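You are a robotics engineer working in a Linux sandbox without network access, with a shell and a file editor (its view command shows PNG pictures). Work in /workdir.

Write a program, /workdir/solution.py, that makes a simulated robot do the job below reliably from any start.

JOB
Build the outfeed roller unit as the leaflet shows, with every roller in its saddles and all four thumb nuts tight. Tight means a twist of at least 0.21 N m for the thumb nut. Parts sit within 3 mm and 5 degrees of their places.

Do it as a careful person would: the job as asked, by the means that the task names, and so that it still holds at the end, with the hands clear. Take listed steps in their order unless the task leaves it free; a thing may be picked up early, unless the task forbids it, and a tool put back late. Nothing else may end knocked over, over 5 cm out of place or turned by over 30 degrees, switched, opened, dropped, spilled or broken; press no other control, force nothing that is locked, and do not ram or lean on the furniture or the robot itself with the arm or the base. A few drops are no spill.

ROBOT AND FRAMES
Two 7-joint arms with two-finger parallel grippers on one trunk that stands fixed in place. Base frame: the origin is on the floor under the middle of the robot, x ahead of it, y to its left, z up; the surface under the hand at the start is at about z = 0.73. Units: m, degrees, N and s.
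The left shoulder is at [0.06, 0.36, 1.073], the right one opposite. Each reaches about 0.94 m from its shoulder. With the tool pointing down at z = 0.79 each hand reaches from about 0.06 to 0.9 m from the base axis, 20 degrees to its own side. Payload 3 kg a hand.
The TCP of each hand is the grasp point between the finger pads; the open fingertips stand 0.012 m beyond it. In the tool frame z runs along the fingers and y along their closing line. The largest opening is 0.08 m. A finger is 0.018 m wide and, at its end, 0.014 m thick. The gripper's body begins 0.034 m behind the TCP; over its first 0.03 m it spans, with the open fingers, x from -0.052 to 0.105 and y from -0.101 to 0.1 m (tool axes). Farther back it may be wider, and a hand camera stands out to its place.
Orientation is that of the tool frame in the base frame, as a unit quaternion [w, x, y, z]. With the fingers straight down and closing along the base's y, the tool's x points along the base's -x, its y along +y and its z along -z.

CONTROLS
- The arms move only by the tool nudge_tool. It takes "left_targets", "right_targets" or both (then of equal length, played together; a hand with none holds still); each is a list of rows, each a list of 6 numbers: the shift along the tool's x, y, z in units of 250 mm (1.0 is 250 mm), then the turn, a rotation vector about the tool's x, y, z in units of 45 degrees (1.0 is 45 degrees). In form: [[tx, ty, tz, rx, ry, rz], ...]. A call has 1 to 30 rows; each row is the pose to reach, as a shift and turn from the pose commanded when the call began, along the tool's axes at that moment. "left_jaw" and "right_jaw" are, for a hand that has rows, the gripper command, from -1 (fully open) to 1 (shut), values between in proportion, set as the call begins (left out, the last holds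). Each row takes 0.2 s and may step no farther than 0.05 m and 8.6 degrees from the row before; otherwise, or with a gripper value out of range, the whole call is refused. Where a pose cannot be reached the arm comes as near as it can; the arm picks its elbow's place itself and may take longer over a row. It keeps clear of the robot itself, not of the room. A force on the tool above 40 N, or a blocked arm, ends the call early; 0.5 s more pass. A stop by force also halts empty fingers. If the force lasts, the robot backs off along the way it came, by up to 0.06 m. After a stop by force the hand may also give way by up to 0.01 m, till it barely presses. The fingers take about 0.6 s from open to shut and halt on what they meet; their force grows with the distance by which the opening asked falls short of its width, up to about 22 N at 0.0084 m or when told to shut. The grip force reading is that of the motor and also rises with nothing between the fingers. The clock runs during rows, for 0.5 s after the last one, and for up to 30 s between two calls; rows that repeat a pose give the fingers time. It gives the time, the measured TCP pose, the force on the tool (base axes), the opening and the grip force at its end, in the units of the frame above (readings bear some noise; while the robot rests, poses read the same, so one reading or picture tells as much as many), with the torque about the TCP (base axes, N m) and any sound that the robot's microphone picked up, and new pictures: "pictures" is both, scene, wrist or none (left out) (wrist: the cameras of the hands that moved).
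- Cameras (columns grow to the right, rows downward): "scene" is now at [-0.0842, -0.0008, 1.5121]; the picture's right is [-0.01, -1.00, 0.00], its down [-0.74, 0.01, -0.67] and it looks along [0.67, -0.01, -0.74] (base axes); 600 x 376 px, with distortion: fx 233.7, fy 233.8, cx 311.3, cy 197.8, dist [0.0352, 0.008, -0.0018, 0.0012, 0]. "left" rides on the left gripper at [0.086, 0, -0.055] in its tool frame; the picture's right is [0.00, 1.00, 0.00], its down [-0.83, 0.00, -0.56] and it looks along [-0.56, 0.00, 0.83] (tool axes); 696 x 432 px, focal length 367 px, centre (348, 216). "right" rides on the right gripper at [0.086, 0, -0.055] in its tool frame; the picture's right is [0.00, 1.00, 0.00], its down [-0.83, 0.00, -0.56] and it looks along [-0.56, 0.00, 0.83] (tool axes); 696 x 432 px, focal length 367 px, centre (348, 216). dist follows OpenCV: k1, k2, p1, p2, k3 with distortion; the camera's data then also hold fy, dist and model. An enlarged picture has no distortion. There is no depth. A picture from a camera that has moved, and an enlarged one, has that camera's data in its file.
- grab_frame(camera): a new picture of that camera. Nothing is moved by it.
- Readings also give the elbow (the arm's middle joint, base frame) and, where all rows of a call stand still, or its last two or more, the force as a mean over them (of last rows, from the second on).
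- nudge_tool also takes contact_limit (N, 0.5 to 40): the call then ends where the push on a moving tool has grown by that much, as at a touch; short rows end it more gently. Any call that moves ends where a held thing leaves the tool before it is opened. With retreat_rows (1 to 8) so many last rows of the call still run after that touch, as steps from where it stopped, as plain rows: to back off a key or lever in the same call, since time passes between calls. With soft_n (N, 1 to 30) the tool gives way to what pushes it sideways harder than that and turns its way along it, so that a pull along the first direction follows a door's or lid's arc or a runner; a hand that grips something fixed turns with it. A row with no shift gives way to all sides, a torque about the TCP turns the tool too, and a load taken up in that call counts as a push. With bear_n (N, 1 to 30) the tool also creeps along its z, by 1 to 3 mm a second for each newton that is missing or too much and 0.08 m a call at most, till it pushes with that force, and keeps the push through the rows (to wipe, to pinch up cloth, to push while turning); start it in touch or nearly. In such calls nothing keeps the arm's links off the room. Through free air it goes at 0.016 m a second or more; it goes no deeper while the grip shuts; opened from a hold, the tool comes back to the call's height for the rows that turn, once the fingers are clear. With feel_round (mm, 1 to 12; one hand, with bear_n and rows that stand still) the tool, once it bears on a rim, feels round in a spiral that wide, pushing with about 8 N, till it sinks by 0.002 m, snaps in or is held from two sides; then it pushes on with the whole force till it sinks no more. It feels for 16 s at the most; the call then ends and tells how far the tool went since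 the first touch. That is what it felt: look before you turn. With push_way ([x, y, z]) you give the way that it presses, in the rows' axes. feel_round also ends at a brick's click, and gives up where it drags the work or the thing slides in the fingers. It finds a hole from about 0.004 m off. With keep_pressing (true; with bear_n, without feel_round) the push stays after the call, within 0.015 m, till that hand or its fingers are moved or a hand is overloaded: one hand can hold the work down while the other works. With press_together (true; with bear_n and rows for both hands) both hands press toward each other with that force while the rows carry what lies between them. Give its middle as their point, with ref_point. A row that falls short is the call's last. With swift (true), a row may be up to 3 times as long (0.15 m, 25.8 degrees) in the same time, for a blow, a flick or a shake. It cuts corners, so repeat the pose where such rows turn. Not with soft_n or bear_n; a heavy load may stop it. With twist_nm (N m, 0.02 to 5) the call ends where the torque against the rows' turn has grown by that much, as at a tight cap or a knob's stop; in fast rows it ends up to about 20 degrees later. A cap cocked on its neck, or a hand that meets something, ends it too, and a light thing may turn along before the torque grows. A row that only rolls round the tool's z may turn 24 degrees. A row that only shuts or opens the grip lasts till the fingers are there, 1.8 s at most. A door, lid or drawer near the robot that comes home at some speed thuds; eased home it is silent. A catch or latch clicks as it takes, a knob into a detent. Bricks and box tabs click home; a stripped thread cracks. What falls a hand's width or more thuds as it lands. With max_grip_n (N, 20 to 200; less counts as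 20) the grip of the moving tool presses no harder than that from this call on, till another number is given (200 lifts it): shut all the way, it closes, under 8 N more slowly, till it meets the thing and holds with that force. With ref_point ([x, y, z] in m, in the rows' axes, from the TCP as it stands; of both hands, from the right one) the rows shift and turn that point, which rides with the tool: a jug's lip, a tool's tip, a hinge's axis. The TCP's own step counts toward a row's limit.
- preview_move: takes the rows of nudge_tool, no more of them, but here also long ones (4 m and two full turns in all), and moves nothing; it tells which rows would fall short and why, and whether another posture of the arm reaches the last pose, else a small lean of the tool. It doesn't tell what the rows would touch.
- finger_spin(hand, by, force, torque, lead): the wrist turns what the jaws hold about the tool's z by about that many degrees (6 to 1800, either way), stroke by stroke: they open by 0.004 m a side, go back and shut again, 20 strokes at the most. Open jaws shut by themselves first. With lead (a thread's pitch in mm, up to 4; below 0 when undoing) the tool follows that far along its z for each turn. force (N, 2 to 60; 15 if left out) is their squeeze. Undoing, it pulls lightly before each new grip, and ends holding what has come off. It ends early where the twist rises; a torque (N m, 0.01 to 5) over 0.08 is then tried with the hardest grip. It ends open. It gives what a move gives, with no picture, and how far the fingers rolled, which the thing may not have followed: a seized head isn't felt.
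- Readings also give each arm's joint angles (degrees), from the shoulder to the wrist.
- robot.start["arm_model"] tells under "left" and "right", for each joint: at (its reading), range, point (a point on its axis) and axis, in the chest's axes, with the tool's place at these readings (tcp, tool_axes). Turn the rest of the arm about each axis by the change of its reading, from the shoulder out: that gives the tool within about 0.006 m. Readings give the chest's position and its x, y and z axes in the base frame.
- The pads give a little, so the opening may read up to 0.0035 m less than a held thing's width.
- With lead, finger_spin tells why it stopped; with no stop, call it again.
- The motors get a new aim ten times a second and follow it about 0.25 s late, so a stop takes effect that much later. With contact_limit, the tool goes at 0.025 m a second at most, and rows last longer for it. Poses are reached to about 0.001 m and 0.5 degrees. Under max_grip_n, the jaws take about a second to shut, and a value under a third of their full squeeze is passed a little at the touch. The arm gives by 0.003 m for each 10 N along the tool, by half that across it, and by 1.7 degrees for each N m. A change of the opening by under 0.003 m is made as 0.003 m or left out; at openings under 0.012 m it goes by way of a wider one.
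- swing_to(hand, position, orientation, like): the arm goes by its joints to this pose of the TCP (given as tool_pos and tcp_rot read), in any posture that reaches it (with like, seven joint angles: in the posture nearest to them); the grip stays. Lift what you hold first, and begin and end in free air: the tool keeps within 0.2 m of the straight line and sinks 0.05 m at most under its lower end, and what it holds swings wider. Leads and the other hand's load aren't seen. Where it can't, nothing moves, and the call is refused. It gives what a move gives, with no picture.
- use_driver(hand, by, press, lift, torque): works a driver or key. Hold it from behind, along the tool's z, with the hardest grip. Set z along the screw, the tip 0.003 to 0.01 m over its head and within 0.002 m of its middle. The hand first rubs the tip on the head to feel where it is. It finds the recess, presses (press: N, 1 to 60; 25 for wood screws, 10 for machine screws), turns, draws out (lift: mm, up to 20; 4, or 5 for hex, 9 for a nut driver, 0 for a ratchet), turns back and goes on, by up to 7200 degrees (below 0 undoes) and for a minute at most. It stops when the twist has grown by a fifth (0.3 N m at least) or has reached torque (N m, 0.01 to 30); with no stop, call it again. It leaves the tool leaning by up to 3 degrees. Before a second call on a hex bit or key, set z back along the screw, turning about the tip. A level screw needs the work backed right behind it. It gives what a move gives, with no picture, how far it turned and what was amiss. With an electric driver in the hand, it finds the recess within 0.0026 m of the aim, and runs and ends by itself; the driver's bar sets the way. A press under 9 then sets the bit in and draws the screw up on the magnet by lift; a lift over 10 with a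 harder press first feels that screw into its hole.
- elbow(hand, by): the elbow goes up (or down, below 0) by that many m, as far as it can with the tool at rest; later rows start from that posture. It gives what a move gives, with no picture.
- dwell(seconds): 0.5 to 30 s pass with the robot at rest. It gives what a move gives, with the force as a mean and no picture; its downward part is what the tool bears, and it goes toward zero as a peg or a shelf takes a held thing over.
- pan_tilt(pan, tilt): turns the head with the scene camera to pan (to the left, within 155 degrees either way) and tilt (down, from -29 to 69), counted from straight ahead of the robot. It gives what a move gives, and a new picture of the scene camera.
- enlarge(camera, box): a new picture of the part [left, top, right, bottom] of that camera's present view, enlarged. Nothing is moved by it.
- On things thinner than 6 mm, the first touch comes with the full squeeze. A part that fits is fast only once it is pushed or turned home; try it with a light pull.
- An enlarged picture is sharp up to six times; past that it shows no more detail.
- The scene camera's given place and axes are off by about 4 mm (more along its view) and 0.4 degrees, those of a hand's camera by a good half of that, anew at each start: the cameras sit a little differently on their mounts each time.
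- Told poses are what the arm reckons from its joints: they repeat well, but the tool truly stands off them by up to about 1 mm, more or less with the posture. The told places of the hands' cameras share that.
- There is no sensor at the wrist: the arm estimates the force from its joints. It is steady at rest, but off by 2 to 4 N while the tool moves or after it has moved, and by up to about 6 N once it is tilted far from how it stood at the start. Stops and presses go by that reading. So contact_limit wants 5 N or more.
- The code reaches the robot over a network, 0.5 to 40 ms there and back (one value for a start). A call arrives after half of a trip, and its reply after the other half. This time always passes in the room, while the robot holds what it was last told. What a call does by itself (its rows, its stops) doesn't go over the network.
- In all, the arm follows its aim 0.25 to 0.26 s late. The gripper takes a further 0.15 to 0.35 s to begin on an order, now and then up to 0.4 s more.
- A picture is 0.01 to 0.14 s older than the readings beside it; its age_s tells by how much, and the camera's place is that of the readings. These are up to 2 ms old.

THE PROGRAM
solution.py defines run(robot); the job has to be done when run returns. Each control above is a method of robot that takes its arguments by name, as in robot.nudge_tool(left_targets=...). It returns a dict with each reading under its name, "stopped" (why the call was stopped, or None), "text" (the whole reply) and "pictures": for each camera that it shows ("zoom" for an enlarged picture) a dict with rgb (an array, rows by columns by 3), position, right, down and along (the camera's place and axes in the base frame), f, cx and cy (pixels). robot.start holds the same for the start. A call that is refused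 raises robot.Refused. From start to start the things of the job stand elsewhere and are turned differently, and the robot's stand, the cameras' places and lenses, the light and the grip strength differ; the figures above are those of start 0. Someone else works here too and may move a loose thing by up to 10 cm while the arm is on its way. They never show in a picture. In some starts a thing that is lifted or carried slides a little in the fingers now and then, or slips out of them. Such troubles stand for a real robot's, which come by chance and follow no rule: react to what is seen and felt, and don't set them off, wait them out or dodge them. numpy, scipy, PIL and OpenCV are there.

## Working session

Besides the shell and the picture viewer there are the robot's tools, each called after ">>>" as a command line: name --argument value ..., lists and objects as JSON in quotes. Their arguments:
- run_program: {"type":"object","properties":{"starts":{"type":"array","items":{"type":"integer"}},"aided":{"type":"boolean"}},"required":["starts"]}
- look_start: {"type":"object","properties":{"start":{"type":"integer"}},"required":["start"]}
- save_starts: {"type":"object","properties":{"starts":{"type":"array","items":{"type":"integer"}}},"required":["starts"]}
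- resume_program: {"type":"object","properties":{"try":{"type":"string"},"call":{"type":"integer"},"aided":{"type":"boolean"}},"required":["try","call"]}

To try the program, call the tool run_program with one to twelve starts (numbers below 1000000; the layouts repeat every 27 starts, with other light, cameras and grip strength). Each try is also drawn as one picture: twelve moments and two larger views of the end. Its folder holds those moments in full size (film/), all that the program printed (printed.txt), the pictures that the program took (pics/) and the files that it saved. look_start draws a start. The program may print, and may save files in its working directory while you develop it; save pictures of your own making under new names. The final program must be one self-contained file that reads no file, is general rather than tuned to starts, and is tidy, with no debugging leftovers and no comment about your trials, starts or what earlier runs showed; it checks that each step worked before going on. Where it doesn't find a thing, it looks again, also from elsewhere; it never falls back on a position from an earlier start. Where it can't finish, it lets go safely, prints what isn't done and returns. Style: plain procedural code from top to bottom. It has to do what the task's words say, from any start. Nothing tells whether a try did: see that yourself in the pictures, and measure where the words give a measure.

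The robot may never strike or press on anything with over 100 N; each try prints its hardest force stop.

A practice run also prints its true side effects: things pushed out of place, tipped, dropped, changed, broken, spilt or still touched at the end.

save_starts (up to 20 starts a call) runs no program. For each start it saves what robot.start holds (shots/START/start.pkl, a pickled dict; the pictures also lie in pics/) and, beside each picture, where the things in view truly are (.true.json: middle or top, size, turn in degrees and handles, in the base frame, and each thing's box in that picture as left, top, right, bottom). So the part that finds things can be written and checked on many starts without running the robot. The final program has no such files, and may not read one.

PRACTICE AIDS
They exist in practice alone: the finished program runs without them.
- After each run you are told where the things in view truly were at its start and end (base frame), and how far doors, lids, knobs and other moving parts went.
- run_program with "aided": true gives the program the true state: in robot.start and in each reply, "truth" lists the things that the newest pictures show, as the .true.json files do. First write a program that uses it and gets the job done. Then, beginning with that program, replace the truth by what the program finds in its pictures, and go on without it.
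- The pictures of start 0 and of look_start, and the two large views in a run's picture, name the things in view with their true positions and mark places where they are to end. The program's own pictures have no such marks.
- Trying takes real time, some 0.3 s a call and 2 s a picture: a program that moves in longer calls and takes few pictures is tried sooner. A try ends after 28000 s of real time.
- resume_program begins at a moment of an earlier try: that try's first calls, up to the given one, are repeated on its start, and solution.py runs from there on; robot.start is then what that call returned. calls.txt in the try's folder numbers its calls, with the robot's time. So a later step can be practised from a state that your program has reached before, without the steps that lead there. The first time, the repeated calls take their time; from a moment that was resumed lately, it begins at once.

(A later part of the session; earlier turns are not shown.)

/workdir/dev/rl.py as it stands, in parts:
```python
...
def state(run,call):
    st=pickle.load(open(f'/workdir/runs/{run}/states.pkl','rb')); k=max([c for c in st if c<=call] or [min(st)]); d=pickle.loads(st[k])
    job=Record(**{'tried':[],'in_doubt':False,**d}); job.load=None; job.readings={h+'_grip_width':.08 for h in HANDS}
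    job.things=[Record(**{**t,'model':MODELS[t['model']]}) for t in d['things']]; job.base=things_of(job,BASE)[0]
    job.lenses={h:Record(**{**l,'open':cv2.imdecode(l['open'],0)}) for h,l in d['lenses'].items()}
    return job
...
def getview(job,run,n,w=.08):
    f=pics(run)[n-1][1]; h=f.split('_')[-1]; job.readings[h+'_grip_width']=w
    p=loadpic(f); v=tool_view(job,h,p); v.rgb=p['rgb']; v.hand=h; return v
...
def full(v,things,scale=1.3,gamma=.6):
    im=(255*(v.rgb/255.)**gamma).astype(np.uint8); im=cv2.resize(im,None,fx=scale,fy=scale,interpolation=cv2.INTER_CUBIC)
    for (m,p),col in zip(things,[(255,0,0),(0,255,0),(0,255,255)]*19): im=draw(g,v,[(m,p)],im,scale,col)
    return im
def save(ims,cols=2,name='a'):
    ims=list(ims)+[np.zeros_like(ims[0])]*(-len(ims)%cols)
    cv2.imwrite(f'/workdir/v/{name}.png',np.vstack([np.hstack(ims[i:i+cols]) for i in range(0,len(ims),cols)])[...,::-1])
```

```bash
cd /workdir && python3 dev/brief.py 046_start201 | tail -12 | cut -c1-300; grep -n "" runs/046_start201/printed.txt | tail -60 | cut -c1-220; cat dev/rl.py
```

```text
c192 sad (629,-228,751) notake:p94
c198 sad#1 (629,-229,749) +sad LOST:p96 notake:p96 searched
c308 sad (644,-400,746) u0.9 r c5.7 w16+25 l30 S1
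c334 sad (586,-413,737) u0.0 r c14.8 w24+25 l30 noseat noins:p139 down
c355 sad#1 (513,-235,749) r c4.2 w16+25 l0 S6
c381 sad (454,-408,741) r c4.7 w16+25 l0 e(1,0,9) felt(-5,-2,0) S0
c544 str (610,-356,752) r c1.9 w22+25 l0 PUT DROP [-208 -73 137] SOUND ['heard: thud'] noins:p201 down +str searched
c582 str (677,-192,745) LOST:p209 notake:p209 +str searched
c608 str (678,-191,746) LOST:p216 notake:p216 searched +str searched
c713 str (678,-192,745) r c20.4 w22+7 l15 load!w22.1:p273 noins:p273 e(0,-1,16) LOST:p275 down searched searched searched searched searched searched searched searched searched searched
Not done: 1 x keeper strip not in place, 4 x thumb nut not in place
END real 2986
278:[652 c533 p194]   load True w21.6 sup 0.69 d [0.  0.  0.2] [ 0.   0.2 -0. ]
279:[652 c533 p194]   unit True [ 0.1  0.1 -0.1] [0.0, -0.0, -0.01]
280:[654 c535 p194]    move right True err [ 0.1  0.5 -0.2] [-0.1  0.1 -0.1] goal [542 -53 811] lean 0 [29.7, 28.5, 2.7, 121.9, -2.8, 29.8, -55.2]
281:[654 c536 p195]   load True w21.6 sup 0.76 d [ 0.  -0.1 -0.2] [-0.  -0.1  0. ]
282:[654 c536 p195]    ends [-6.1 -6.2]
283:[656 c537 p195]    move right True err [0.3 0.5 1.3] [ 0.4 -0.  -0. ] goal [542 -53 799] lean 0 [29.5, 29.8, 2.8, 121.8, -2.8, 28.4, -55.3]
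284:[656 c537 p195]    pushed [0.6 1.  0.4]
285:[656 c538 p196]   load True w21.6 sup 0.60 d [ 0.5 -0.   1.4] [ 0.   0.9 -0. ]
286:[656 c538 p196]    ends [-16.2 -18.6]
287:[656 c538 p196]  insert True
288:[662 c544 p198]   unit True [ 0.3  0.1 -0.3] [-0.01, 0.0, 0.09]
289:[662 c544 p198]  found True seat 1 sup 0.70 moved [ 0.  -0.1  0.4] terr [ 0.  -0.6 -0.5]
290:[662 c544 p198] == keeper strip try 0 at [ 610 -356  752] up [-0. -0.  1.] real 1129
291:[669 c550 p200]  found True seat None sup 0.74 moved [-0.  -0.4  0.8] terr [ 0.1 -0.2  0.1]
292:[669 c550 p200]  grip right c1.9 w22+25 lean 0 held [-62.   -0.    5.5]
293:[672 c552 p200]    move right True err [-0.4 -0.  -0. ] [ 0.1 -0.2 -0.2] goal [ 548 -357  758] lean 0 [2.2, 27.6, -1.4, 137.4, 3.0, 14.7, -1.8]
294:[675 c554 p200]  take True
295:[675 c555 p201]   load True w21.6 sup 0.69 d [ 0.  0. -0.] [-0.  -0.1 -0. ]
296:[678 c557 p201] PUT DROP [-208  -73  137]
297:[678 c558 p201]    SOUND ['heard: thud']
298:[682 c560 p201]  insert False
299:[682 c560 p201]  set_down None
300:[711 c582 p207]  added keeper strip [ 677 -192  745] 0.46 terr [ 0.5 -1.7 -3.9]
301:[711 c582 p207]  search_near None
302:[711 c582 p207] == keeper strip try 0 at [ 677 -192  745] up [ 0.  -0.3  1. ] real 1216
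303:[747 c588 p209]  found False seat None sup 0.42 moved [0. 0. 0.] terr [ 0.5 -1.7 -3.9]
304:[747 c588 p209]  take False (look)
305:[792 c608 p214]  added keeper strip [ 678 -191  746] 0.47 terr [ 1.4 -0.9 -3. ]
306:[792 c608 p214]  search_near None
307:[792 c608 p214] == keeper strip try 0 at [ 678 -191  746] up [ 0.  -0.3  1. ] real 1318
308:[826 c614 p216]  found False seat None sup 0.42 moved [0. 0. 0.] terr [ 1.4 -0.9 -3. ]
309:[826 c614 p216]  take False (look)
310:[875 c638 p222]  search_near None
311:[980 c713 p270]  added keeper strip [ 678 -192  745] 0.49 terr [ 1.1 -1.6 -3.7]
312:[980 c713 p270]  search None
313:[980 c713 p270] == keeper strip try 0 at [ 678 -192  745] up [ 0.  -0.3  1. ] real 1578
314:[1018 c720 p272]  found True seat None sup 0.46 moved [-0.4  0.3 -0.5] terr [ 0.7 -1.4 -4.2]
315:[1018 c720 p272]  grip right c20.4 w22+7 lean 15 held [-90.  -0.  10.]
316:[1021 c722 p272]    STOP nudge_tool stopped in row 2 (right hand): the force on the tool changed by as much as was asked; the commanded pose now lies on the row's line, as far along as t
317:[1023 c722 p272]    move right False err [-0.2 -0.4  2.3] [0.1 0.1 0. ] goal [ 618 -259  756] lean 15 [24.6, 35.5, -13.9, 125.6, -20.8, 12.4, -16.8]
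318:[1025 c724 p272]  take True
319:[1025 c725 p273]   load False w22.1 sup 0.17 d [0. 0. 0.] [0. 0. 0.]
320:[1025 c725 p273]  insert False
321:[1031 c729 p273]    STOP nudge_tool stopped in row 1 (right hand): the force on the tool changed by as much as was asked; the commanded pose now lies on the row's line, as far along as t
322:[1033 c729 p273]    move right False err [ 0.3 -0.8 16.1] [0.1 0.2 0.3] goal [ 456 -281  753] lean 2 [10.3, 18.9, 1.6, 152.9, 7.3, 8.2, -85.8]
323:[1038 c735 p275]  found False seat None sup 0.27 moved [0. 0. 0.] terr [ 0.6 -2.  10.6]
324:[1038 c735 p275]  set_down None
325:[1090 c761 p281]  search_near None
326:[1251 c859 p335]  search_near None
327:[1439 c981 p405]  search_near None
328:[1439 c981 p405]  search None
329:[1597 c1083 p463]  search_near None
330:[1784 c1201 p532]  search_near None
331:[1784 c1201 p532]  search None
332:[1949 c1301 p586]  search_near None
333:[2131 c1426 p656]  search_near None
334:[2131 c1426 p656]  search None
335:Not done: 1 x keeper strip not in place, 4 x thumb nut not in place
336:[2162 c1429 p656] END real 2986
337:                                                                                                                                                                                                                        
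import sys; sys.path.insert(0,'/workdir/dev')
from d10 import *
import cv2
np.set_printoptions(precision=2,suppress=True,linewidth=200)
MODELS = {m.name: m for m in (*PARTS, BASE, MAT, RACK, STICKS, LEAFLET)}
def state(run,call):
    st=pickle.load(open(f'/workdir/runs/{run}/states.pkl','rb')); k=max([c for c in st if c<=call] or [min(st)]); d=pickle.loads(st[k])
    job=Record(**{'tried':[],'in_doubt':False,**d}); job.load=None; job.readings={h+'_grip_width':.08 for h in HANDS}
    job.things=[Record(**{**t,'model':MODELS[t['model']]}) for t in d['things']]; job.base=things_of(job,BASE)[0]
    job.lenses={h:Record(**{**l,'open':cv2.imdecode(l['open'],0)}) for h,l in d['lenses'].items()}
    return job
def pics(run): return sorted((int(os.path.basename(f).split('_')[0]),f[:-4]) for f in glob.glob(f'/workdir/runs/{run}/pics/*.png'))
def getview(job,run,n,w=.08):
    f=pics(run)[n-1][1]; h=f.split('_')[-1]; job.readings[h+'_grip_width']=w
    p=loadpic(f); v=tool_view(job,h,p); v.rgb=p['rgb']; v.hand=h; return v
def crop(v,things,at,half=70,scale=4,gamma=.6,mask=True):
    im=(255*(v.rgb/255.)**gamma).astype(np.uint8)
    if mask: im=np.where(v.open[...,None]>0,im,im//2+np.uint8([0,0,50]))
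    im=cv2.resize(im,None,fx=scale,fy=scale,interpolation=cv2.INTER_CUBIC)
    for (m,p),col in zip(things,[(255,0,0),(0,255,0),(0,255,255)]*9): im=draw(g,v,[(m,p)],im,scale,col)
    c=project(v,np.asarray(at))[0]; x,y=(np.clip(c,half,np.array(v.open.shape[::-1])-half)*scale).astype(int); h=half*scale
    return im[y-h:y+h,x-h:x+h]
def mm(v): return np.round(np.asarray(v)*1e3,1)
def rv(R): return np.round(Rotation.from_matrix(R).as_rotvec(degrees=True),2)
def logview(run,pv):
    f=pics(run)[pv['n']-1][1]; p=loadpic(f); v=make_view(p); vars(v).update({k:x for k,x in pv.items() if k not in('levels','open')}); v.open=cv2.imdecode(pv['open'],0); v.rgb=p['rgb']; return v
def logthings(ts): return [Record(**{**t,'model':MODELS[t['model']]}) for t in ts]
def loadlog(run): return pickle.load(open(f'/workdir/runs/{run}/log.pkl','rb'))
def full(v,things,scale=1.3,gamma=.6):
    im=(255*(v.rgb/255.)**gamma).astype(np.uint8); im=cv2.resize(im,None,fx=scale,fy=scale,interpolation=cv2.INTER_CUBIC)
    for (m,p),col in zip(things,[(255,0,0),(0,255,0),(0,255,255)]*19): im=draw(g,v,[(m,p)],im,scale,col)
    return im
def save(ims,cols=2,name='a'):
    ims=list(ims)+[np.zeros_like(ims[0])]*(-len(ims)%cols)
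    cv2.imwrite(f'/workdir/v/{name}.png',np.vstack([np.hstack(ims[i:i+cols]) for i in range(0,len(ims),cols)])[...,::-1])
```

```bash
cd /workdir && cat src/i_finding.py src/h_looking.py
```

```text
# ---------------------------------------------------------------- keeping track of the things

CONVINCING = 0.45
LOW, HIGH = 0.035, 0.08
SPANS = ((0.23, 0.47), (0.33, 0.6))


def things_of(job, model):
    return [thing for thing in job.things if thing.model is model]


def loose_parts(job, model):
    return [part for part in things_of(job, model) if part.seat is None]


def free_seats(job, model):
    return sorted(set(range(model.count)) - {part.seat for part in things_of(job, model)})


def others_than(job, thing):
    return [other for other in job.things if other is not thing]


def forget(job, part):
    job.things, job.last_seen = others_than(job, part), part.pose[:3, 3]


def is_possible(job, part):
    """Tells whether a part can be where it seems: at a free seat, or not inside anything else, and not in the air
    unless it is seen so clearly that it must lie on something unknown."""
    seats = job.base.pose @ part.model.seats[free_seats(job, part.model)]
    if part.seat is not None or np.any(distance(seats, part.pose) < 0.01):
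        return True
    points = apply(part.pose, np.r_[part.model.points, 0.5 * part.model.points])
    doubtful = not part.model.outline and part.support < 0.7
    if doubtful and height_over(cv2.dilate(relief(job, part).fine, np.ones((9, 9))), points) > 6 * MM:
        return False
    return not is_sunk(part, job.things, 5.5 * MM) and not any(
        inside(other.model, apply(inverse(other.pose), points), -3.2 * MM).mean() >= 0.1
        or other.model in PARTS and distance(other.pose, part.pose) < 0.01 for other in others_than(job, part))


def misfit(model, pose, goal):
    """How far a part's pose is from a goal: across and upwards in mm, and in degrees, its symmetries aside."""
    relative = inverse(goal) @ pose
    if model is ROLLER or model is NUT:
        angle = arc(abs(relative[0, 0]) if model is ROLLER else relative[2, 2])
    else:
        angle = angle_of(relative[:3, :3] @ model.symmetries).min()
    shift = (pose - goal)[:3, 3] / MM
    return np.hypot(*shift[:2]), shift[2], angle


def settle(job, part):
    """Notes in which seat a part sits, if in any. A nut counts from the tip of its stud on. Where a part seems to
    have left its seat, it may be the unit that has moved."""
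    was_seated, part.seat = part.seat is not None, None
    for seat in free_seats(job, part.model):
        off = np.abs(misfit(part.model, part.pose, job.base.pose @ part.model.seats[seat]))
        if np.all(off < ((6, 10, 8) if part.model is NUT else (3, 3, 6))):
            part.seat = seat
    if part.seat is None:
        job.in_doubt |= was_seated
    elif part.model is not NUT:
        part.pose = job.base.pose @ part.model.seats[part.seat]


def bodies_of(things):
    """The corners of the things' solids, with a margin."""
    return [apply(thing.pose, solid.corners + 2 * MM * np.sign(solid.corners - solid.corners.mean(0)))
            for thing in things for solid in thing.model.solids]


def spot(job, views, model, top):
    """Adds the missing parts of a kind that the views show, up to that height over the table. Each round takes the
    clearest finds, which then no longer draw seeds from the others. Gives the last round's finds, the best first."""
    finds = []
    for least in (0.56, CONVINCING):
        if len(views) < 2 or len(things_of(job, model)) == model.count:
            break
        known = bodies_of(thing for thing in job.things if thing.seat is None and thing.model not in (BASE, MAT))
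        rest, finds = [masked_view(view, known) for view in views], []
        for seed in outline_seeds(rest, model, top) if model.outline else tint_seeds(rest, model, relief(job), top):
            find = identify(views, model, seed, job.things)
            if find:
                finds.append(find)
                add_part(job, views, find, 0.62)
            if len(things_of(job, model)) == model.count:
                break
        finds.sort(key=lambda find: -find.support)
        for find in finds:
            add_part(job, views, find, least)
    return finds


def add_part(job, views, find, least):
    if find.support > least and len(things_of(job, find.model)) < find.model.count and find not in job.things:
        settle(job, find)
        if is_possible(job, find) and is_borne_out(views, find, job.things):
            job.things.append(find)


def find_again(job, views, part):
    """Measures a part anew where it should be, as lying flat unless it clearly doesn't; a rail is also tried a pocket
    further on. If it isn't there, it is forgotten and sought elsewhere in the views."""
    others = others_than(job, part)
    found = best_fit(views, part.model, [part.pose], others, trust=(5, 5, 5, 10, 10, 10))
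    if found.support < 0.6 or not part.model.outline:
        found = likeliest([found, identify(views, part.model, levelled(part.pose), others) or found], others)
    if part.model is RAIL:
        found = best_fit(views, RAIL, found.pose @ frame(np.outer((0, -62, 62, -124, 124), X * MM)), others)
    flat = best_fit(views, part.model, [squared(found.pose)], others, reaches=(1.5, 1, 0.7),
                    trust=(5, 5, 5, 0.1, 0.1, 10))
    if angle_of(flat.pose[:3, :3].T @ found.pose[:3, :3]) < 9 and flat.support > found.support - 0.1:
        found.pose = flat.pose
    if found.support > CONVINCING and any(shows(view, found, others) for view in views):
        part.pose, part.support = found.pose, found.support
        settle(job, part)
        if is_possible(job, part):
            return True
    forget(job, part)
    spot(job, views, part.model, HIGH)
    return False


def put_base(job, pose):
    """Notes the base's pose. What is built on it goes along, and all else follows a correction of its height."""
    change, rise = pose @ inverse(job.base.pose), (pose - job.base.pose)[2, 3]
    for thing in others_than(job, job.base):
        thing.pose = raised(thing.pose, rise) if thing.seat is None else change @ thing.pose
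    job.base.pose, job.floor = pose, job.floor + rise


def built_parts(job):
    return [part for part in job.things if part.seat is not None and part.model is not NUT]


def whole_unit(job):
    return compound([(BASE, np.eye(4))] + [(part.model, part.model.seats[part.seat]) for part in built_parts(job)])


def measure_unit(job, views):
    """Measures the base with all that is built on it. Tells whether it is there; if not, all is in doubt."""
    screens = [part for part in job.things if part.model in PARTS and part not in built_parts(job)]
    found = best_fit(views, whole_unit(job), [levelled(job.base.pose)], screens, reaches=(4, 3, 2, 1.2, 0.8, 0.7),
                     trust=(3, 3, 1, 0.1, 0.1, 0.6))
    if found.support < 0.42:
        job.in_doubt = True
        return False
    put_base(job, found.pose)
    return True


def find_unit(job, views):
    """Seeks the base, with all that is built on it, anywhere in the views. Of its two ways round, the one nearer to
    how it last lay counts. Tells whether it was found."""
    heading = job.base.pose[:3, 0] if job.base else X
    seeds = [max(seed @ frame(rotation=HALF_TURNS), key=lambda pose: pose[:3, 0] @ heading)
             for seed in outline_seeds(views, BASE, LOW)[:6]]
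    finds = [identify(views, whole_unit(job), seed, ()) for seed in seeds]
    found = max((find for find in finds if find), key=lambda find: find.support, default=None)
    if found is None or found.support < 0.4:
        return False
    job.base = job.base or Record(model=BASE, pose=found.pose, seat=None)
    put_base(job, levelled(found.pose))
    return True


def area(middle, half_x, half_y):
    """Points spread over a rectangle of the table."""
    return grid(np.linspace(-half_x, half_x, 9), np.linspace(-half_y, half_y, 19), (0.015,)) + np.r_[middle[:2], TABLE]


def find_obstacle(job, views, model, starts, reaches, trust):
    """Seeks a thing that only stands in the way, from rough starts."""
    job.things = [thing for thing in job.things if thing.model is not model]
    found = best_fit(views, model, starts, job.things, 2.5 * MM, reaches=reaches, trust=trust)
    if found.support > 0.35:
        job.things.append(found)


def overview(job):
    """Finds the middle of the work and the leaflet, roughly, with the head's camera."""
    high, wide = note(job, job.robot.pan_tilt(pan=0, tilt=40))["pictures"]["scene"]["rgb"].shape[:2]
    box = [wide * 2 // 9, high * 2 // 9, wide * 7 // 9, high * 7 // 9]
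    view = make_view(job.robot.enlarge(camera="scene", box=box)["pictures"]["zoom"])
    middle = outline_seeds([view], BASE, LOW)[0][:3, 3]
    places = grid(np.arange(0.25, 0.4, 0.03), np.arange(-0.16, 0.17, 0.04), (0,)) + np.r_[middle[:2], TABLE + 0.129]
    starts = combined(frame(places), frame(rotation=turns(Z, (-97, -90, -83)) @ turn(X, 60)))
    find_obstacle(job, [view], LEAFLET, starts, (25, 15, 8, 4), (30, 30, 1, 0.5, 0.5, 8))
    return middle


def take_stock(job, views):
    """Finds all that lies around the base, and later also on it."""
    top = HIGH if built_parts(job) else LOW
    job.things = [job.base] + [thing for thing in job.things if thing.seat is not None or thing.model is LEAFLET]
    for leaflet in things_of(job, LEAFLET):
        leaflet.pose = fit(views, LEAFLET, leaflet.pose, (8, 5, 3), (8, 8, 1, 0.5, 0.5, 2))
    starts = job.base.pose @ frame(grid((-0.04, 0, 0.04), (-0.04, 0, 0.04), (-0.018,)))
    find_obstacle(job, views, MAT, starts, (25, 15, 8, 4, 2.5), (40, 40, 0.5, 0.1, 0.1, 5))
    job.floor = min([job.base.pose[2, 3] - 0.018] + [mat.pose[2, 3] - 0.009 for mat in things_of(job, MAT)])
    for model in (KEEPER, RAIL, ROLLER):
        spot(job, views, model, top)
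    for mat in things_of(job, MAT):
        for model, aside, yaw in ((RACK, 0.28, 0), (STICKS, 0.34, 90)):
            starts = mat.pose @ frame(grid((-aside, aside), (-0.02, 0, 0.02), (model.size[2] / 2,)), turn(Z, yaw))
            find_obstacle(job, views, model, starts, (8, 5, 3), (15, 15, 0.5, 0.1, 0.1, 2))
    for model in (NUT, SADDLE):
        spot(job, views, model, top)


def survey(job, middle):
    """Looks over the table from high up and finds all loose things afresh. Tells whether the base was found."""
    for span in SPANS:
        views = look_over(job, area(middle, *span), 0.33, 3)
        job.in_doubt = not find_unit(job, views)
        if not job.in_doubt:
            take_stock(job, views)
            break
    return not job.in_doubt


def search_near(job, model):
    """Seeks a part of this kind around the place where one was lost."""
    if len(things_of(job, model)) < model.count:
        spot(job, look_over(job, area(job.last_seen, 0.12, 0.12), 0.2, 3), model, HIGH)
    job.last_seen = None


def search(job, model):
    """Seeks the parts of this kind afresh, all over the table and then further out. If none shows clearly from high
    up, the likeliest place is looked at from nearer."""
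    job.things = [thing for thing in job.things if thing not in loose_parts(job, model)]
    for span in SPANS:
        if loose_parts(job, model) or not free_seats(job, model):
            return
        finds = spot(job, look_over(job, area(job.base.pose[:3, 3], *span), 0.33, 3), model, HIGH)
        hints = [find.pose[:3, 3] for find in finds if is_possible(job, find)]
        if hints and not loose_parts(job, model):
            job.last_seen = hints[0]
            search_near(job, model)


# ---------------------------------------------------------------- looking

def tool_view(job, hand, picture):
    """A view through a hand's camera, without the fingers, and with the tool's pose at that moment."""
    view = make_view(picture, job.corrections[hand])
    view.tool = view.pose @ inverse(job.mounts[hand] @ job.corrections[hand])
    half = opening(job, hand) / 2 / MM
    finger = [grid((-10.5, 10.5), half + np.array([-1, 16]), (-8, 13)),
              np.r_[grid((-11, 11), half + np.array([5, 17]), (-5,)),
                    grid((-13, 13), half + np.array([11, 30]), (-25, -34))]]
    return masked_view(view, [apply(view.tool, corners * (1, side, 1) * MM) for corners in finger for side in (-1, 1)])


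def in_tool_frame(view):
    return moved_view(view, inverse(view.tool))


def picture_from(job, hand, reply):
    """A hand camera's picture, with its place reckoned from the tool's reading, by which the arm is steered."""
    (picture,) = note(job, reply)["pictures"].values()
    return {**picture, "position": (tool_pose(job, hand) @ job.mounts[hand])[:3, 3]}


def snap(job, hand):
    return tool_view(job, hand, picture_from(job, hand, job.robot.grab_frame(camera=hand)))


def look_from(job, hand, pose):
    """A view from that pose, or from over it, with the empty fingers wide open."""
    travel(job, hand, pose, FULL_OPENING, clearance=0.012)
    if opening(job, hand) < FULL_OPENING - 2 * MM:
        set_jaws(job, hand, FULL_OPENING)
    return snap(job, hand)


def joined(left, right):
    """Two pictures side by side, the second made as bright as the first along the seam."""
    return np.hstack([left, right * np.median((left[:, -1] + 1.0) / (right[:, 0] + 1.0))])


def doubled_picture(job, hand):
    """A picture of twice the camera's resolution, put together from its four enlarged quarters."""
    high, wide = (size // 2 for size in job.lenses[hand].open.shape)
    quarters = [picture_from(job, hand, job.robot.enlarge(camera=hand, box=[left, top, left + wide, top + high]))
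                for top in (0, high) for left in (0, wide)]
    halves = [joined(left["rgb"], right["rgb"]).swapaxes(0, 1) for left, right in (quarters[:2], quarters[2:])]
    return {**quarters[0], "rgb": np.ascontiguousarray(joined(*halves).swapaxes(0, 1).clip(0, 255), np.uint8)}


def calibrate(job, hand, pictures):
    """Finds how a hand's camera really sits, from where its pictures show the open fingers."""
    job.shots[hand] = (job.shots[hand] + pictures)[-8:]
    mount = job.mounts[hand]
    views = [moved_view(view, mount @ inverse(view.pose)) for view in map(make_view, job.shots[hand])]
    starts = frame(grid((-3.5, 0, 3.5), (-3.5, 0, 3.5), (-6, -2, 2, 6)) @ mount[:3, :3].T * MM)
    fingers = best_fit(views, FINGERS, starts, tolerance=0.15 * MM, reaches=(2.5, 1.6, 1, 0.6, 0.4, 0.3),
                       trust=(4, 4, 4, 0.2, 0.2, 0.2), prior=np.eye(4))
    job.corrections[hand] = inverse(mount) @ inverse(fingers.pose) @ mount


def viewpoints(job, points, height, need):
    """Hands and tool poses, at about that height, from which the cameras see each point as often as needed."""
    low, high = points.min(0) - 0.25 * height, points.max(0) + 0.25 * height
    eyes = np.c_[job.chance.uniform(low[:2], high[:2], (2500, 2)), np.full(2500, job.floor + height)]
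    turned = tool_turn(job.chance.uniform(0, 360, 2500), job.chance.uniform(0, 35, 2500))
    maps, offers = relief(job), []
    for hand in HANDS:
        lens = job.lenses[hand]
        poses = frame(eyes - turned @ lens.eye, turned)
        cost = strain(job, hand, poses)
        usable = cost < 4
        usable[usable] = headroom(job, hand, maps, poses[usable], FULL_OPENING) > 0.03
        seen = in_sight(lens, project(lens, apply(inverse(poses[usable]), points))[0])
        seen &= np.linalg.norm(points - eyes[usable, None], axis=-1) < 1.45 * height
        offers += zip([hand] * len(seen), poses[usable], eyes[usable], seen, 1 - 0.03 * cost[usable])
    hands, poses, eyes, seen, worth = (np.array(column) for column in zip(*offers))
    wanted, chosen = np.full(len(points), float(need)), []
    while len(chosen) < 16:
        gain = seen @ np.maximum(wanted, 0) * worth * np.where(hands == job.hand, 1.1, 1)
        if gain.max() < 0.04 * len(points):
            break
        best = gain.argmax()
        chosen.append((str(hands[best]), poses[best]))
        wanted -= seen[best]
        worth = worth * np.clip(np.linalg.norm(eyes - eyes[best], axis=-1) / (0.45 * height), 0, 1)
    return sorted(chosen, key=lambda choice: (choice[0] != job.hand, SIDE[choice[0]] * choice[1][1, 3]))


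def look_over(job, points, height, need):
    """Views of the points from several places; from high up they are taken at double resolution."""
    views = []
    for hand, group in itertools.groupby(viewpoints(job, points, height, need), key=lambda choice: choice[0]):
        job.hand, shots = hand, []
        for _, pose in group:
            if height < 0.25:
                views.append(look_from(job, hand, pose))
            else:
                travel(job, hand, pose, FULL_OPENING)
                shots.append(doubled_picture(job, hand))
        if shots:
            calibrate(job, hand, shots)
            views += [tool_view(job, hand, picture) for picture in shots]
    return views
```

View /workdir/runs/046_start201/film.png

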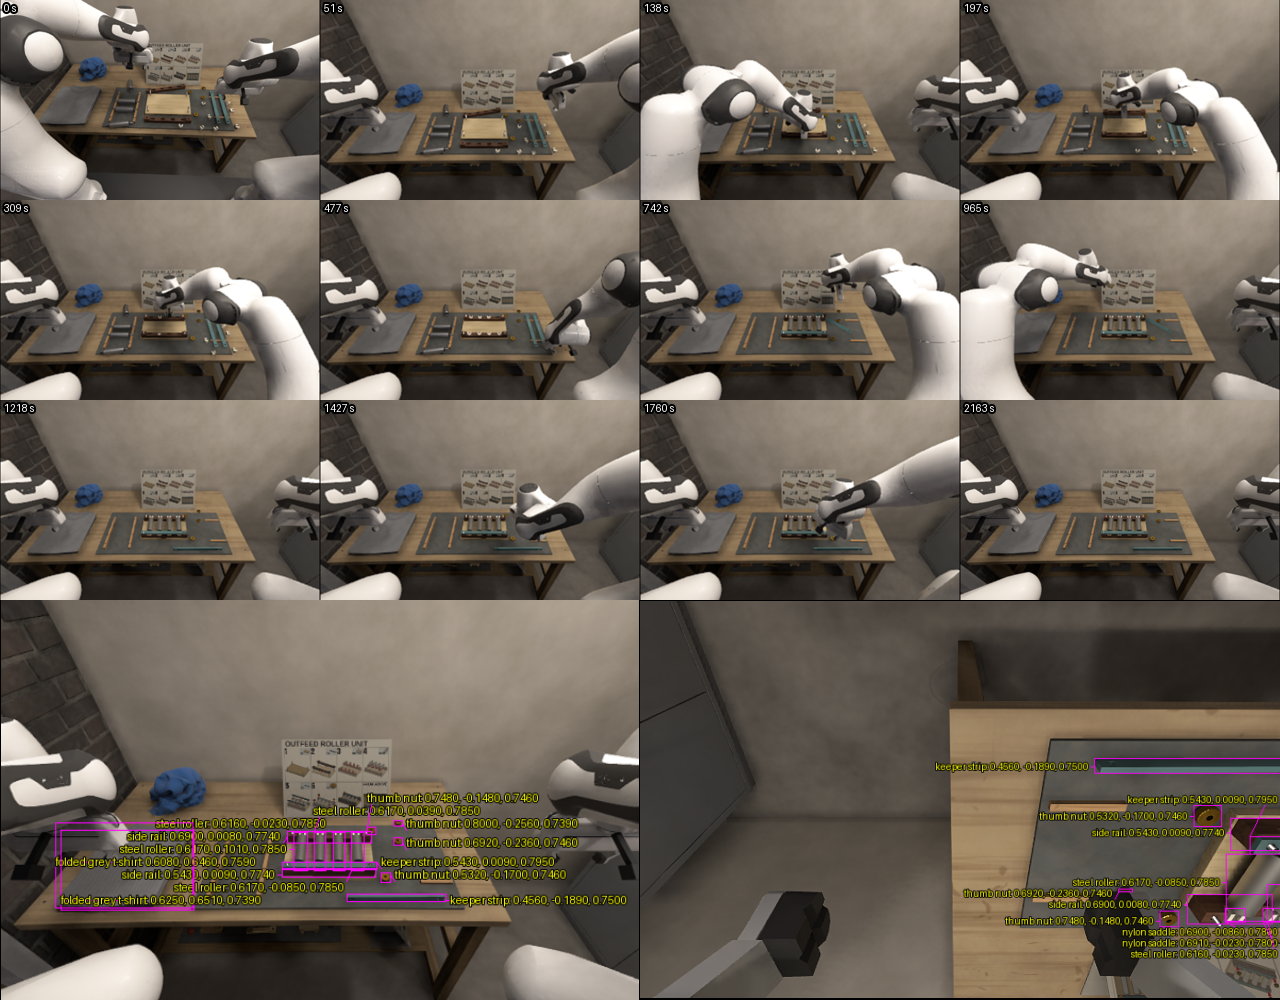

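```bash
cd /workdir && cat src/e_search.py; sed -n 1,100p src/c_parts.py
```

```text
# ---------------------------------------------------------------- finding the parts

TABLE = 0.73
CELL = 2.5 * MM
CORNER = np.array([0.25, -0.75])
CELLS = (330, 600)
BINS = 12


def pixel_size(view, place):
    return np.linalg.norm(place - view.eye) / view.focal


def level_for(view, place, size):
    """The level of a view's pyramid whose pixels come nearest to that size at that place."""
    return int(np.clip(np.log2(size / pixel_size(view, place)) + 0.5, 0, 4))


def from_above(view, image, height):
    """A picture (at any level of its pyramid) laid on the level grid at that height, and where it is valid."""
    lens = np.array([[view.focal, 0, view.centre[0]], [0, view.focal, view.centre[1]], [0, 0, 1]])
    mapping = lens @ view.pose[:3, :3].T @ np.c_[Y * CELL, X * CELL, np.r_[CORNER, height] - view.eye]
    scale = 2.0 ** np.round(np.log2(image.shape[1] / view.open.shape[1]))
    laid = cv2.warpPerspective(image, np.diag([scale, scale, 1]) @ mapping, CELLS[::-1],
                               flags=cv2.INTER_LINEAR | cv2.WARP_INVERSE_MAP, borderMode=cv2.BORDER_REPLICATE)
    valid = cv2.warpPerspective(view.open, mapping, CELLS[::-1], flags=cv2.INTER_NEAREST | cv2.WARP_INVERSE_MAP)
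    near = cv2.circle(np.zeros(CELLS, np.uint8), tuple(((view.eye[:2] - CORNER) / CELL)[::-1].astype(int).tolist()),
                      int(1.6 * max(view.eye[2] - height, 0) / CELL), 1, -1)
    return laid, cv2.erode(valid & near, np.ones((3, 3)))


def directed_edges(image):
    """For each direction of edge (counted from the rows' way towards the columns'), its strength from 0 to 1."""
    down, right = (cv2.Sobel(image, cv2.CV_32F, *order, scale=0.25) for order in ((0, 1), (1, 0)))
    dd, rr, dr = (cv2.GaussianBlur(cv2.transform(product, np.ones((1, 3))), (3, 3), 0.6)
                  for product in (down * down, right * right, down * right))
    slopes = [np.sqrt(np.maximum(dd * np.float32(s * s) + rr * np.float32(c * c) - dr * np.float32(2 * s * c), 0))
              for s, c in ((np.sin(a), np.cos(a)) for a in np.arange(BINS) * np.pi / BINS)]
    clean = np.maximum(np.array(slopes) - 1.5 * np.roll(slopes, BINS // 2, axis=0), 0)
    return clean / (clean + 0.12)


def direction_bin(along):
    return np.round(np.arctan2(along[..., 1], along[..., 0]) / np.pi * BINS).astype(int) % BINS


def best_peaks(scores, apart, count):
    """The cells of the highest local maxima."""
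    rows, columns = np.nonzero((scores >= cv2.dilate(scores, np.ones((apart, apart)))) & (scores > 0))
    order = np.argsort(-scores[rows, columns])[:count]
    return list(zip(rows[order], columns[order]))


def plan_of(views, height, tint):
    """Seen from above: the edges that the views agree on at that height, and last where they show a tint."""
    total, count = np.zeros((BINS + 1,) + CELLS, np.float32), np.zeros(CELLS, np.float32)
    for view in views:
        level = level_for(view, np.r_[view.eye[:2], height], 0.7 * CELL)
        laid, valid = from_above(view, logarithm(view.levels[level]), height)
        left, top, wide, high = cv2.boundingRect(valid)
        part = slice(top, top + high), slice(left, left + wide)
        if min(wide, high) > 4:
            layers = [cv2.dilate(edges, np.ones((2, 2))) for edges in directed_edges(laid[part])]
            total[(...,) + part] += np.array(layers + [np.clip(laid[part] @ np.float32(tint), 0, 1)]) * valid[part]
            count += valid
    return np.pad((255 * total / (count + 0.2)).astype(np.uint8), ((0, 0), (80, 80), (80, 80)))


def outline_seeds(views, model, top):
    """Poses at which a long part's outline lies on edges and its middle has its tint, the likeliest first."""
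    flat = shape("outline", model.solids, model.outline, 10)
    outline, tangents = flat.points, flat.tangents
    spine = np.outer(np.linspace(-0.48, 0.48, len(outline) // 2), X * model.size[0])
    best, choice = np.zeros(CELLS, np.float32), np.zeros(CELLS + (2,))
    for height in TABLE - model.corners[:, 2].min() + np.arange(0, top, 9 * MM):
        plan = plan_of(views, height + outline[0, 2], model.tint)
        for yaw in np.arange(0, 180, 0.7 / model.size[0]):
            cells = np.round(np.r_[outline, spine] @ turn(Z, yaw).T / CELL).astype(int) + 80
            layers = np.r_[direction_bin(tangents @ turn(Z, yaw).T), [BINS] * len(spine)]
            score = np.zeros(CELLS, np.uint16)
            for (row, column, _), layer in zip(cells, layers):
                score += plan[layer, row:row + CELLS[0], column:column + CELLS[1]]
            better = score > best
            best[better], choice[better] = score[better], (height, yaw)
    return [frame(np.r_[CORNER + np.multiply(cell, CELL), choice[cell][0]], turn(Z, choice[cell][1]))
            for cell in best_peaks(best, 9, 6 + 6 * model.count)]


def tint_seeds(views, model, maps, top):
    """Places just over a surface where several views show a patch of a small part's tint, the likeliest first."""
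    patches = []
    for view in views:
        below = np.r_[view.eye[:2], TABLE]
        level = level_for(view, below, 2 * MM)
        size = model.size[0] / pixel_size(view, below) / 2 ** level
        tint = cv2.GaussianBlur(logarithm(view.levels[level]) @ np.float32(model.tint), (0, 0), size / 10)
        steps = np.round(1.1 * size * spokes(Z, 16)[:, :2]).astype(int)
        around = np.sort([np.roll(tint, step, (0, 1)) for step in steps], axis=0)
        stands_out = np.clip(tint - (around[9] + around[13]) / 2, 0, None)
        patches.append(cv2.GaussianBlur(stands_out / (stands_out + 0.4), (0, 0), size / 5))
    heights, scores = TABLE + np.arange(0.008, top, 0.006), []
    lowest, highest = (cv2.resize(level, CELLS[::-1], interpolation=cv2.INTER_NEAREST)
                       for level in (maps.fine, maps.coarse))
    for height in heights:
        laid, valid = (np.array(a) for a in zip(*(from_above(v, patch, height) for v, patch in zip(views, patches))))
        seen = laid * valid
        score = np.sort(seen, axis=0)[-2] + seen.sum(0) / (valid.sum(0, dtype=np.float32) + 0.5)
        scores.append(score * (height > lowest) * (height < highest + 0.024))
    return [frame(np.r_[CORNER + np.multiply(cell, CELL), heights[np.argmax([score[cell] for score in scores])]])
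            for cell in best_peaks(np.max(scores, axis=0), 7, 12 + 5 * model.count)]


def seeing(views, model, pose, count):
    """The views that show a part best."""
    shares = [in_sight(view, project(view, apply(pose, model.corners))[0]).mean() for view in views]
    order = np.argsort([pixel_size(view, pose[:3, 3]) / (share + 0.01) for view, share in zip(views, shares)])
    return [views[i] for i in order[:count] if shares[i] >= (0.25 if model.outline else 0.9)]


def likely_poses(views, model, seed):
    """Tries a part in all its rests around a seed; gives the poses whose edges the views show best."""
    poses, scores, place = seed @ frame(rotation=model.rests), 0, seed[:3, 3]
    shifts = grid(*[np.arange(-reach, reach + 0.1, 2.5) * MM for reach in model.doubt]) @ seed[:3, :3].T
    for view in views:
        level = level_for(view, place, (1.6 if model.outline else 0.9) * MM)
        points, tangents, seen = visible_edges(model, poses, view.eye)
        pixels = project(view, points)[0]
        seen &= in_sight(view, pixels)
        if not seen.any(axis=1).all():
            continue
        directions = direction_bin((project(view, points + tangents * MM)[0] - pixels)[..., ::-1])[seen]
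        spots = np.round(pixels[seen] / 2 ** level).astype(int)
        moves = np.round((project(view, place + shifts)[0] - project(view, place)[0]) / 2 ** level).astype(int)
        low = spots.min(0) + moves.min(0) - 2
        wide, high = (spots.max(0) + moves.max(0) + 3 - low).tolist()
        window = cv2.warpAffine(view.levels[level], np.c_[np.eye(2), -low], (wide, high),
                                borderMode=cv2.BORDER_REPLICATE)
        strength = np.array([cv2.GaussianBlur(cv2.dilate(edges, np.ones((2, 2))), (3, 3), 0)
                             for edges in directed_edges(logarithm(window))])
        moves, back = np.unique(moves @ (1, wide), return_inverse=True)
        indices = np.split(directions * wide * high + (spots - low) @ (1, wide), np.cumsum(seen.sum(1))[:-1])
        sums = np.array([strength.ravel()[index[:, None] + moves].sum(0) for index in indices])
        scores = scores + (sums / np.sqrt(seen.sum(1, keepdims=True) + 10))[:, back]
    if not np.ndim(scores):
        return []
    return [shifted(poses[i], shifts[scores[i].argmax()]) for i in np.argsort(-scores.max(1))[:6]]


def is_sunk(find, things, depth=3.5 * MM):
    """Tells whether a find reaches that deep into the table, the mat or the base."""
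    corners = apply(find.pose, find.model.corners)
    grounds = [thing for thing in things if thing.model in (MAT, BASE)]
    return corners[:, 2].min() < TABLE - depth or any(
        inside(ground.model, apply(inverse(ground.pose), corners), -depth).any() for ground in grounds)


def likeliest(finds, things):
    """Of several readings of one place, the one that explains most edges well and doesn't sink into the ground."""
    most = max(find.edges for find in finds) + 1
    return max(finds, key=lambda find: find.support * np.sqrt(find.edges / most) - 0.25 * is_sunk(find, things))


def identify(views, model, seed, screens):
    """The thing that fits best near a seed, whichever way it lies; None where the views don't show that place."""
    views = seeing(views, model, seed, 4)
    starts = likely_poses(views, model, seed)
    if len(views) < 2 or not starts:
        return None
    rough = likeliest(fits(views, model, starts, screens, reaches=(3, 2, 1.2)), screens)
    if not model.outline and rough.support > 0.35 and (distance(rough.pose, seed) > 4 * MM or is_sunk(rough, screens)):
        middle = rough.pose[:3, 3] + 0.01 * Z * is_sunk(rough, screens)
        starts = likely_poses(views, model, frame(middle, seed[:3, :3]))
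        rough = likeliest(fits(views, model, starts + [rough.pose], screens, reaches=(3, 2, 1.2)), screens)
    return best_fit(views, model, [rough.pose], screens, reaches=(1.2, 0.8, 0.6))


def is_borne_out(views, find, screens):
    """Tells whether a view shows a find all by itself, and a strip also shows its colour along its middle."""
    if not any(shows(view, find, screens) for view in seeing(views, find.model, find.pose, 5)):
        return False
    if find.model not in STRIPS:
        return True
    spine, tints = apply(find.pose, np.outer(np.linspace(-0.48, 0.48, 40), X * find.model.size[0])), []
    for view in views:
        pixels = project(view, spine)[0]
        columns, rows = pixels[in_sight(view, pixels)].astype(int).T
        tints += list(logarithm(view.levels[0][rows, columns]) @ find.model.tint)
    return len(tints) > 0 and np.median(tints) > -0.1


# ---------------------------------------------------------------- the things (mm; x along each, z up as built)
# outline, tint, rests and doubt serve the search: the rough shape from above, the weights of the logarithms of red,
# green and blue that pick a thing out, the ways it may lie, and how far off a first guess may be. seats are the
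# places in the base's frame, and entry is how far over its seat a part begins to fit. holds tell where the fingers
# may take a part: the middle, the way across, the width, and how far beyond the TCP that middle may lie. spare holds
# are for a long part that is hemmed in.

def turns(axis, angles):
    return turn(axis, np.array(angles, float))


def combined(*sets):
    """Every product of one matrix from each set."""
    result = sets[0]
    for more in sets[1:]:
        result = (result[:, None] @ more[None]).reshape((-1,) + more.shape[1:])
    return result


def bars(name, apart, length, height):
    """Two wooden bars side by side, on which parts lie ready."""
    middles = (-apart / 2, apart / 2)
    tops = [edge for x in middles for edge in rectangle(x, height / 2, 12, length)]
    solids = [block((x - 6, x + 6), (-length / 2, length / 2), (-height / 2, height / 2)) for x in middles]
    return shape(name, solids, tops, 4)


STUDS = grid((-128, 128), (-74, 74))
POCKETS = (-93, -31, 31, 93)
HALF_TURNS = turns(Z, (0, 180))
SLOPES = turns(Y, (0, -7, 7, -14, 14))
TILTS = np.r_[[np.eye(3)], turns(X, (-28, 28)), turns(Y, (-28, 28))]

BASE = shape(
    "base", [block((-148, 148), (-90, 90), (-18, 0))] + [rod((x, y, 0), (x, y, 49), 7.7) for x, y in STUDS],
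    prism([(148, -17.2), (148, -0.8)], 180) + [edge for x, y in STUDS for edge in ring((x, y, 50.6), Z, 6.1, 8)], 7,
    count=1, outline=rectangle(0, 0, 296, 180), tint=(0, 0, 0), rests=turns(Z, (0, -1, 1)), doubt=(5, 5, 10))

RAIL = shape(
    "side rail",
    [block((-144, 144), (-13, 13), (-17, 4.3))] + [block((s * 112, s * 144), (-13, 13), (-17, 17)) for s in (-1, 1)],
    prism([(143.7, -16.7), (143.7, 16.7), (112.2, 16.7), (112.2, 4.6)], 25.8)
    + [edge for x in POCKETS for edge in rectangle(x, 4, 25, 17)]
    + [edge for x, z in grid((-128, 128), (-16.7, 16.7)) for edge in ring((x, 0, z), Z, 9, 8)], 4,
    count=2, outline=rectangle(0, 7, 288, 25), tint=(5, -10, 5), doubt=(15, 7.5, 12.5),
    rests=combined(turns(Z, (0, -1, 1)), SLOPES, turns(X, (0, 90, 180, 270))),
    symmetries=HALF_TURNS, seats=frame(grid((0,), (-74, 74), (17,)) * MM), entry=51 * MM,
    holds=[((0, 0, -6), Y, 26, 8), ((0, 0, -6.3), Z, 21.3, 8), ((0, 0, -6.3), -Z, 21.3, 8)],
    spare=[((128, y, z), way, 32, 12.5) for y in (-8, 0, 8) for z in (10, 14) for way in (X, -X)])

SADDLE = shape(
    "saddle", [block((-12, 12), (-8, 8), (-11, 0))] + [block((s * 5.6, s * 12), (-8, 8), (-11, 11)) for s in (-1, 1)],
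    prism([(11.9, -10.7), (11.9, 10.7), (5.6, 10.7), (5.6, -0.2)], 15.85), 2.5,
    count=8, outline=None, tint=(-0.6, 0, 1.6), doubt=(5, 5, 10),
    rests=combined(turns(Z, range(0, 360, 15)), TILTS, np.r_[turns(X, (0, 90, 180)), turns(Y, (90,))]),
    symmetries=HALF_TURNS, seats=frame(grid(POCKETS, (-74, 74), (23,)) * MM), entry=10 * MM,
    holds=[((0, 0, 0), across, width, 15) for across, width in ((Y, 16), (X, 24), (Z, 22), (-Z, 22))])

ROLLER = shape(
    "roller", [rod((-55, 0, 0), (55, 0, 0), 36.2)] + [rod((s * 60, 0, 0), (s * 81.5, 0, 0), 9.85) for s in (-1, 1)],
    [edge for s in (-1, 1) for edge in ring((s * 56.1, 0, 0), X, 34.3, 20) + ring((s * 81.6, 0, 0), X, 9.5, 8)], 5,
    count=4, outline=rectangle(0, 0, 112, 37) + [((s * 62, y, 0), (s * 82, y, 0)) for s, y in grid((-1, 1), (-5, 5))],
    tint=(0, 0, 0), doubt=(10, 5, 10), rests=combined(turns(Z, (0, -2, 2)), SLOPES),
    symmetries=combined(HALF_TURNS, turns(X, range(-42, 43, 6))),
    seats=frame(grid(POCKETS, (0,), (28,)) * MM, turn(Z, 90)), entry=11 * MM,
    holds=[((0, 0, 0), Y, 36, 6)], spare=[((x, 0, 0), Y, 36, 10) for x in range(-42, 43, 14)])

KEEPER = shape(
    "keeper strip", [block((-144, 144), (-11, 11), (-4, 4))],
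    prism([(143.7, -3.7), (143.7, 3.7)], 21.9)
    + [edge for x in (-128, 128) for edge in ring((x, 0, 3.7), Z, 9.5, 10)], 4,
    count=2, outline=rectangle(0, 3, 288, 23), tint=(-4, 4, 0), doubt=(10, 5, 10),
    rests=combined(turns(Z, (0, -1, 1)), SLOPES, turns(Y, (0, -2, 2))),
    symmetries=HALF_TURNS, seats=frame(grid((0,), (-74, 74), (38,)) * MM), entry=17 * MM,
    holds=[((-62, 0, 0), Y, 22, 10)], spare=[((x, 0, 0), Y, 22, 10) for x in range(-90, 91, 30)])

NUT = shape(
    "thumb nut", [rod((0, 0, -1.6), (0, 0, 7), 29.3), rod((0, 0, -7.5), (0, 0, -2), 16)],
    ring((0, 0, 7.5), Z, 28.3, 24) + ring((0, 0, -2.1), Z, 29, 24) + ring((0, 0, -7.5), Z, 16, 14)
    + ring((0, 0, 7.5), Z, 7.8, 10) + ring((0, 0, -7.5), Z, 7.8, 10), 3,
    count=4, outline=None, tint=(0.5, 0.5, -1), doubt=(5, 5, 10),
    rests=np.r_[turns(X, (0, 180)), combined(turns(Z, range(0, 360, 30)), turns(X, (18, 36, 90, 155)))],
    symmetries=turns(Z, range(0, 360, 10)), seats=frame(np.c_[STUDS, [49.5] * 4] * MM), entry=8.5 * MM,
    holds=[((0, 0, 0), Y, 29, 10)])

PARTS = (RAIL, SADDLE, ROLLER, KEEPER, NUT)
STRIPS = (RAIL, KEEPER)

RACK, STICKS = bars("roller rack", 145, 258, 21), bars("sticks", 180, 100, 10)
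MAT = shape("mat", [block((-400, 400), (-180, 180), (-30, 0))], rectangle(0, 0, 800, 360), 12)
LEAFLET = shape("leaflet", [block((-215, 215), (-150, 150), (-6, 0))], rectangle(0, 0, 420, 297), 12)

FINGERS = shape("open fingers", [block((-20, 20), (-100, 100), (-120, -110))], [
    np.add(edge, 40 * Y) * (1, side, 1) for side in (-1, 1) for edge in (
        ((6.5, 1, 11.38), (6.5, 8, 11.38)), ((-8.9, 0.5, -5.58), (-8.9, 7.5, -5.58)),
        ((8.76, 0.5, -5.58), (8.76, 7.5, -5.58)), ((-8.75, 0, -6), (-8.75, 0, 0)), ((-8.75, 0, 5), (-8.75, 0, 8)),
        ((5, 0, 11.9), (2, 0, 11.9)), ((-2, 0, 11.9), (-5, 0, 11.9)), ((8.75, 9.48, -5.5), (8.75, 9.48, 7)),
        ((7, 8.4, -5.58), (-7, 8.4, -5.58)))], 1)
```

```bash
cd /workdir && cat > /tmp/k1.py <<'EOF'
from rl import *
run='046_start201'
job=state(run,735)
ims=[]
for n in (208,209,272,273,274,275):
    v=getview(job,run,n); ims.append(full(v,[],.9))
save(ims,2)
EOF
cp /tmp/k1.py dev/k1.py && ./py dev/k1.py
```

```text
(no output)
```

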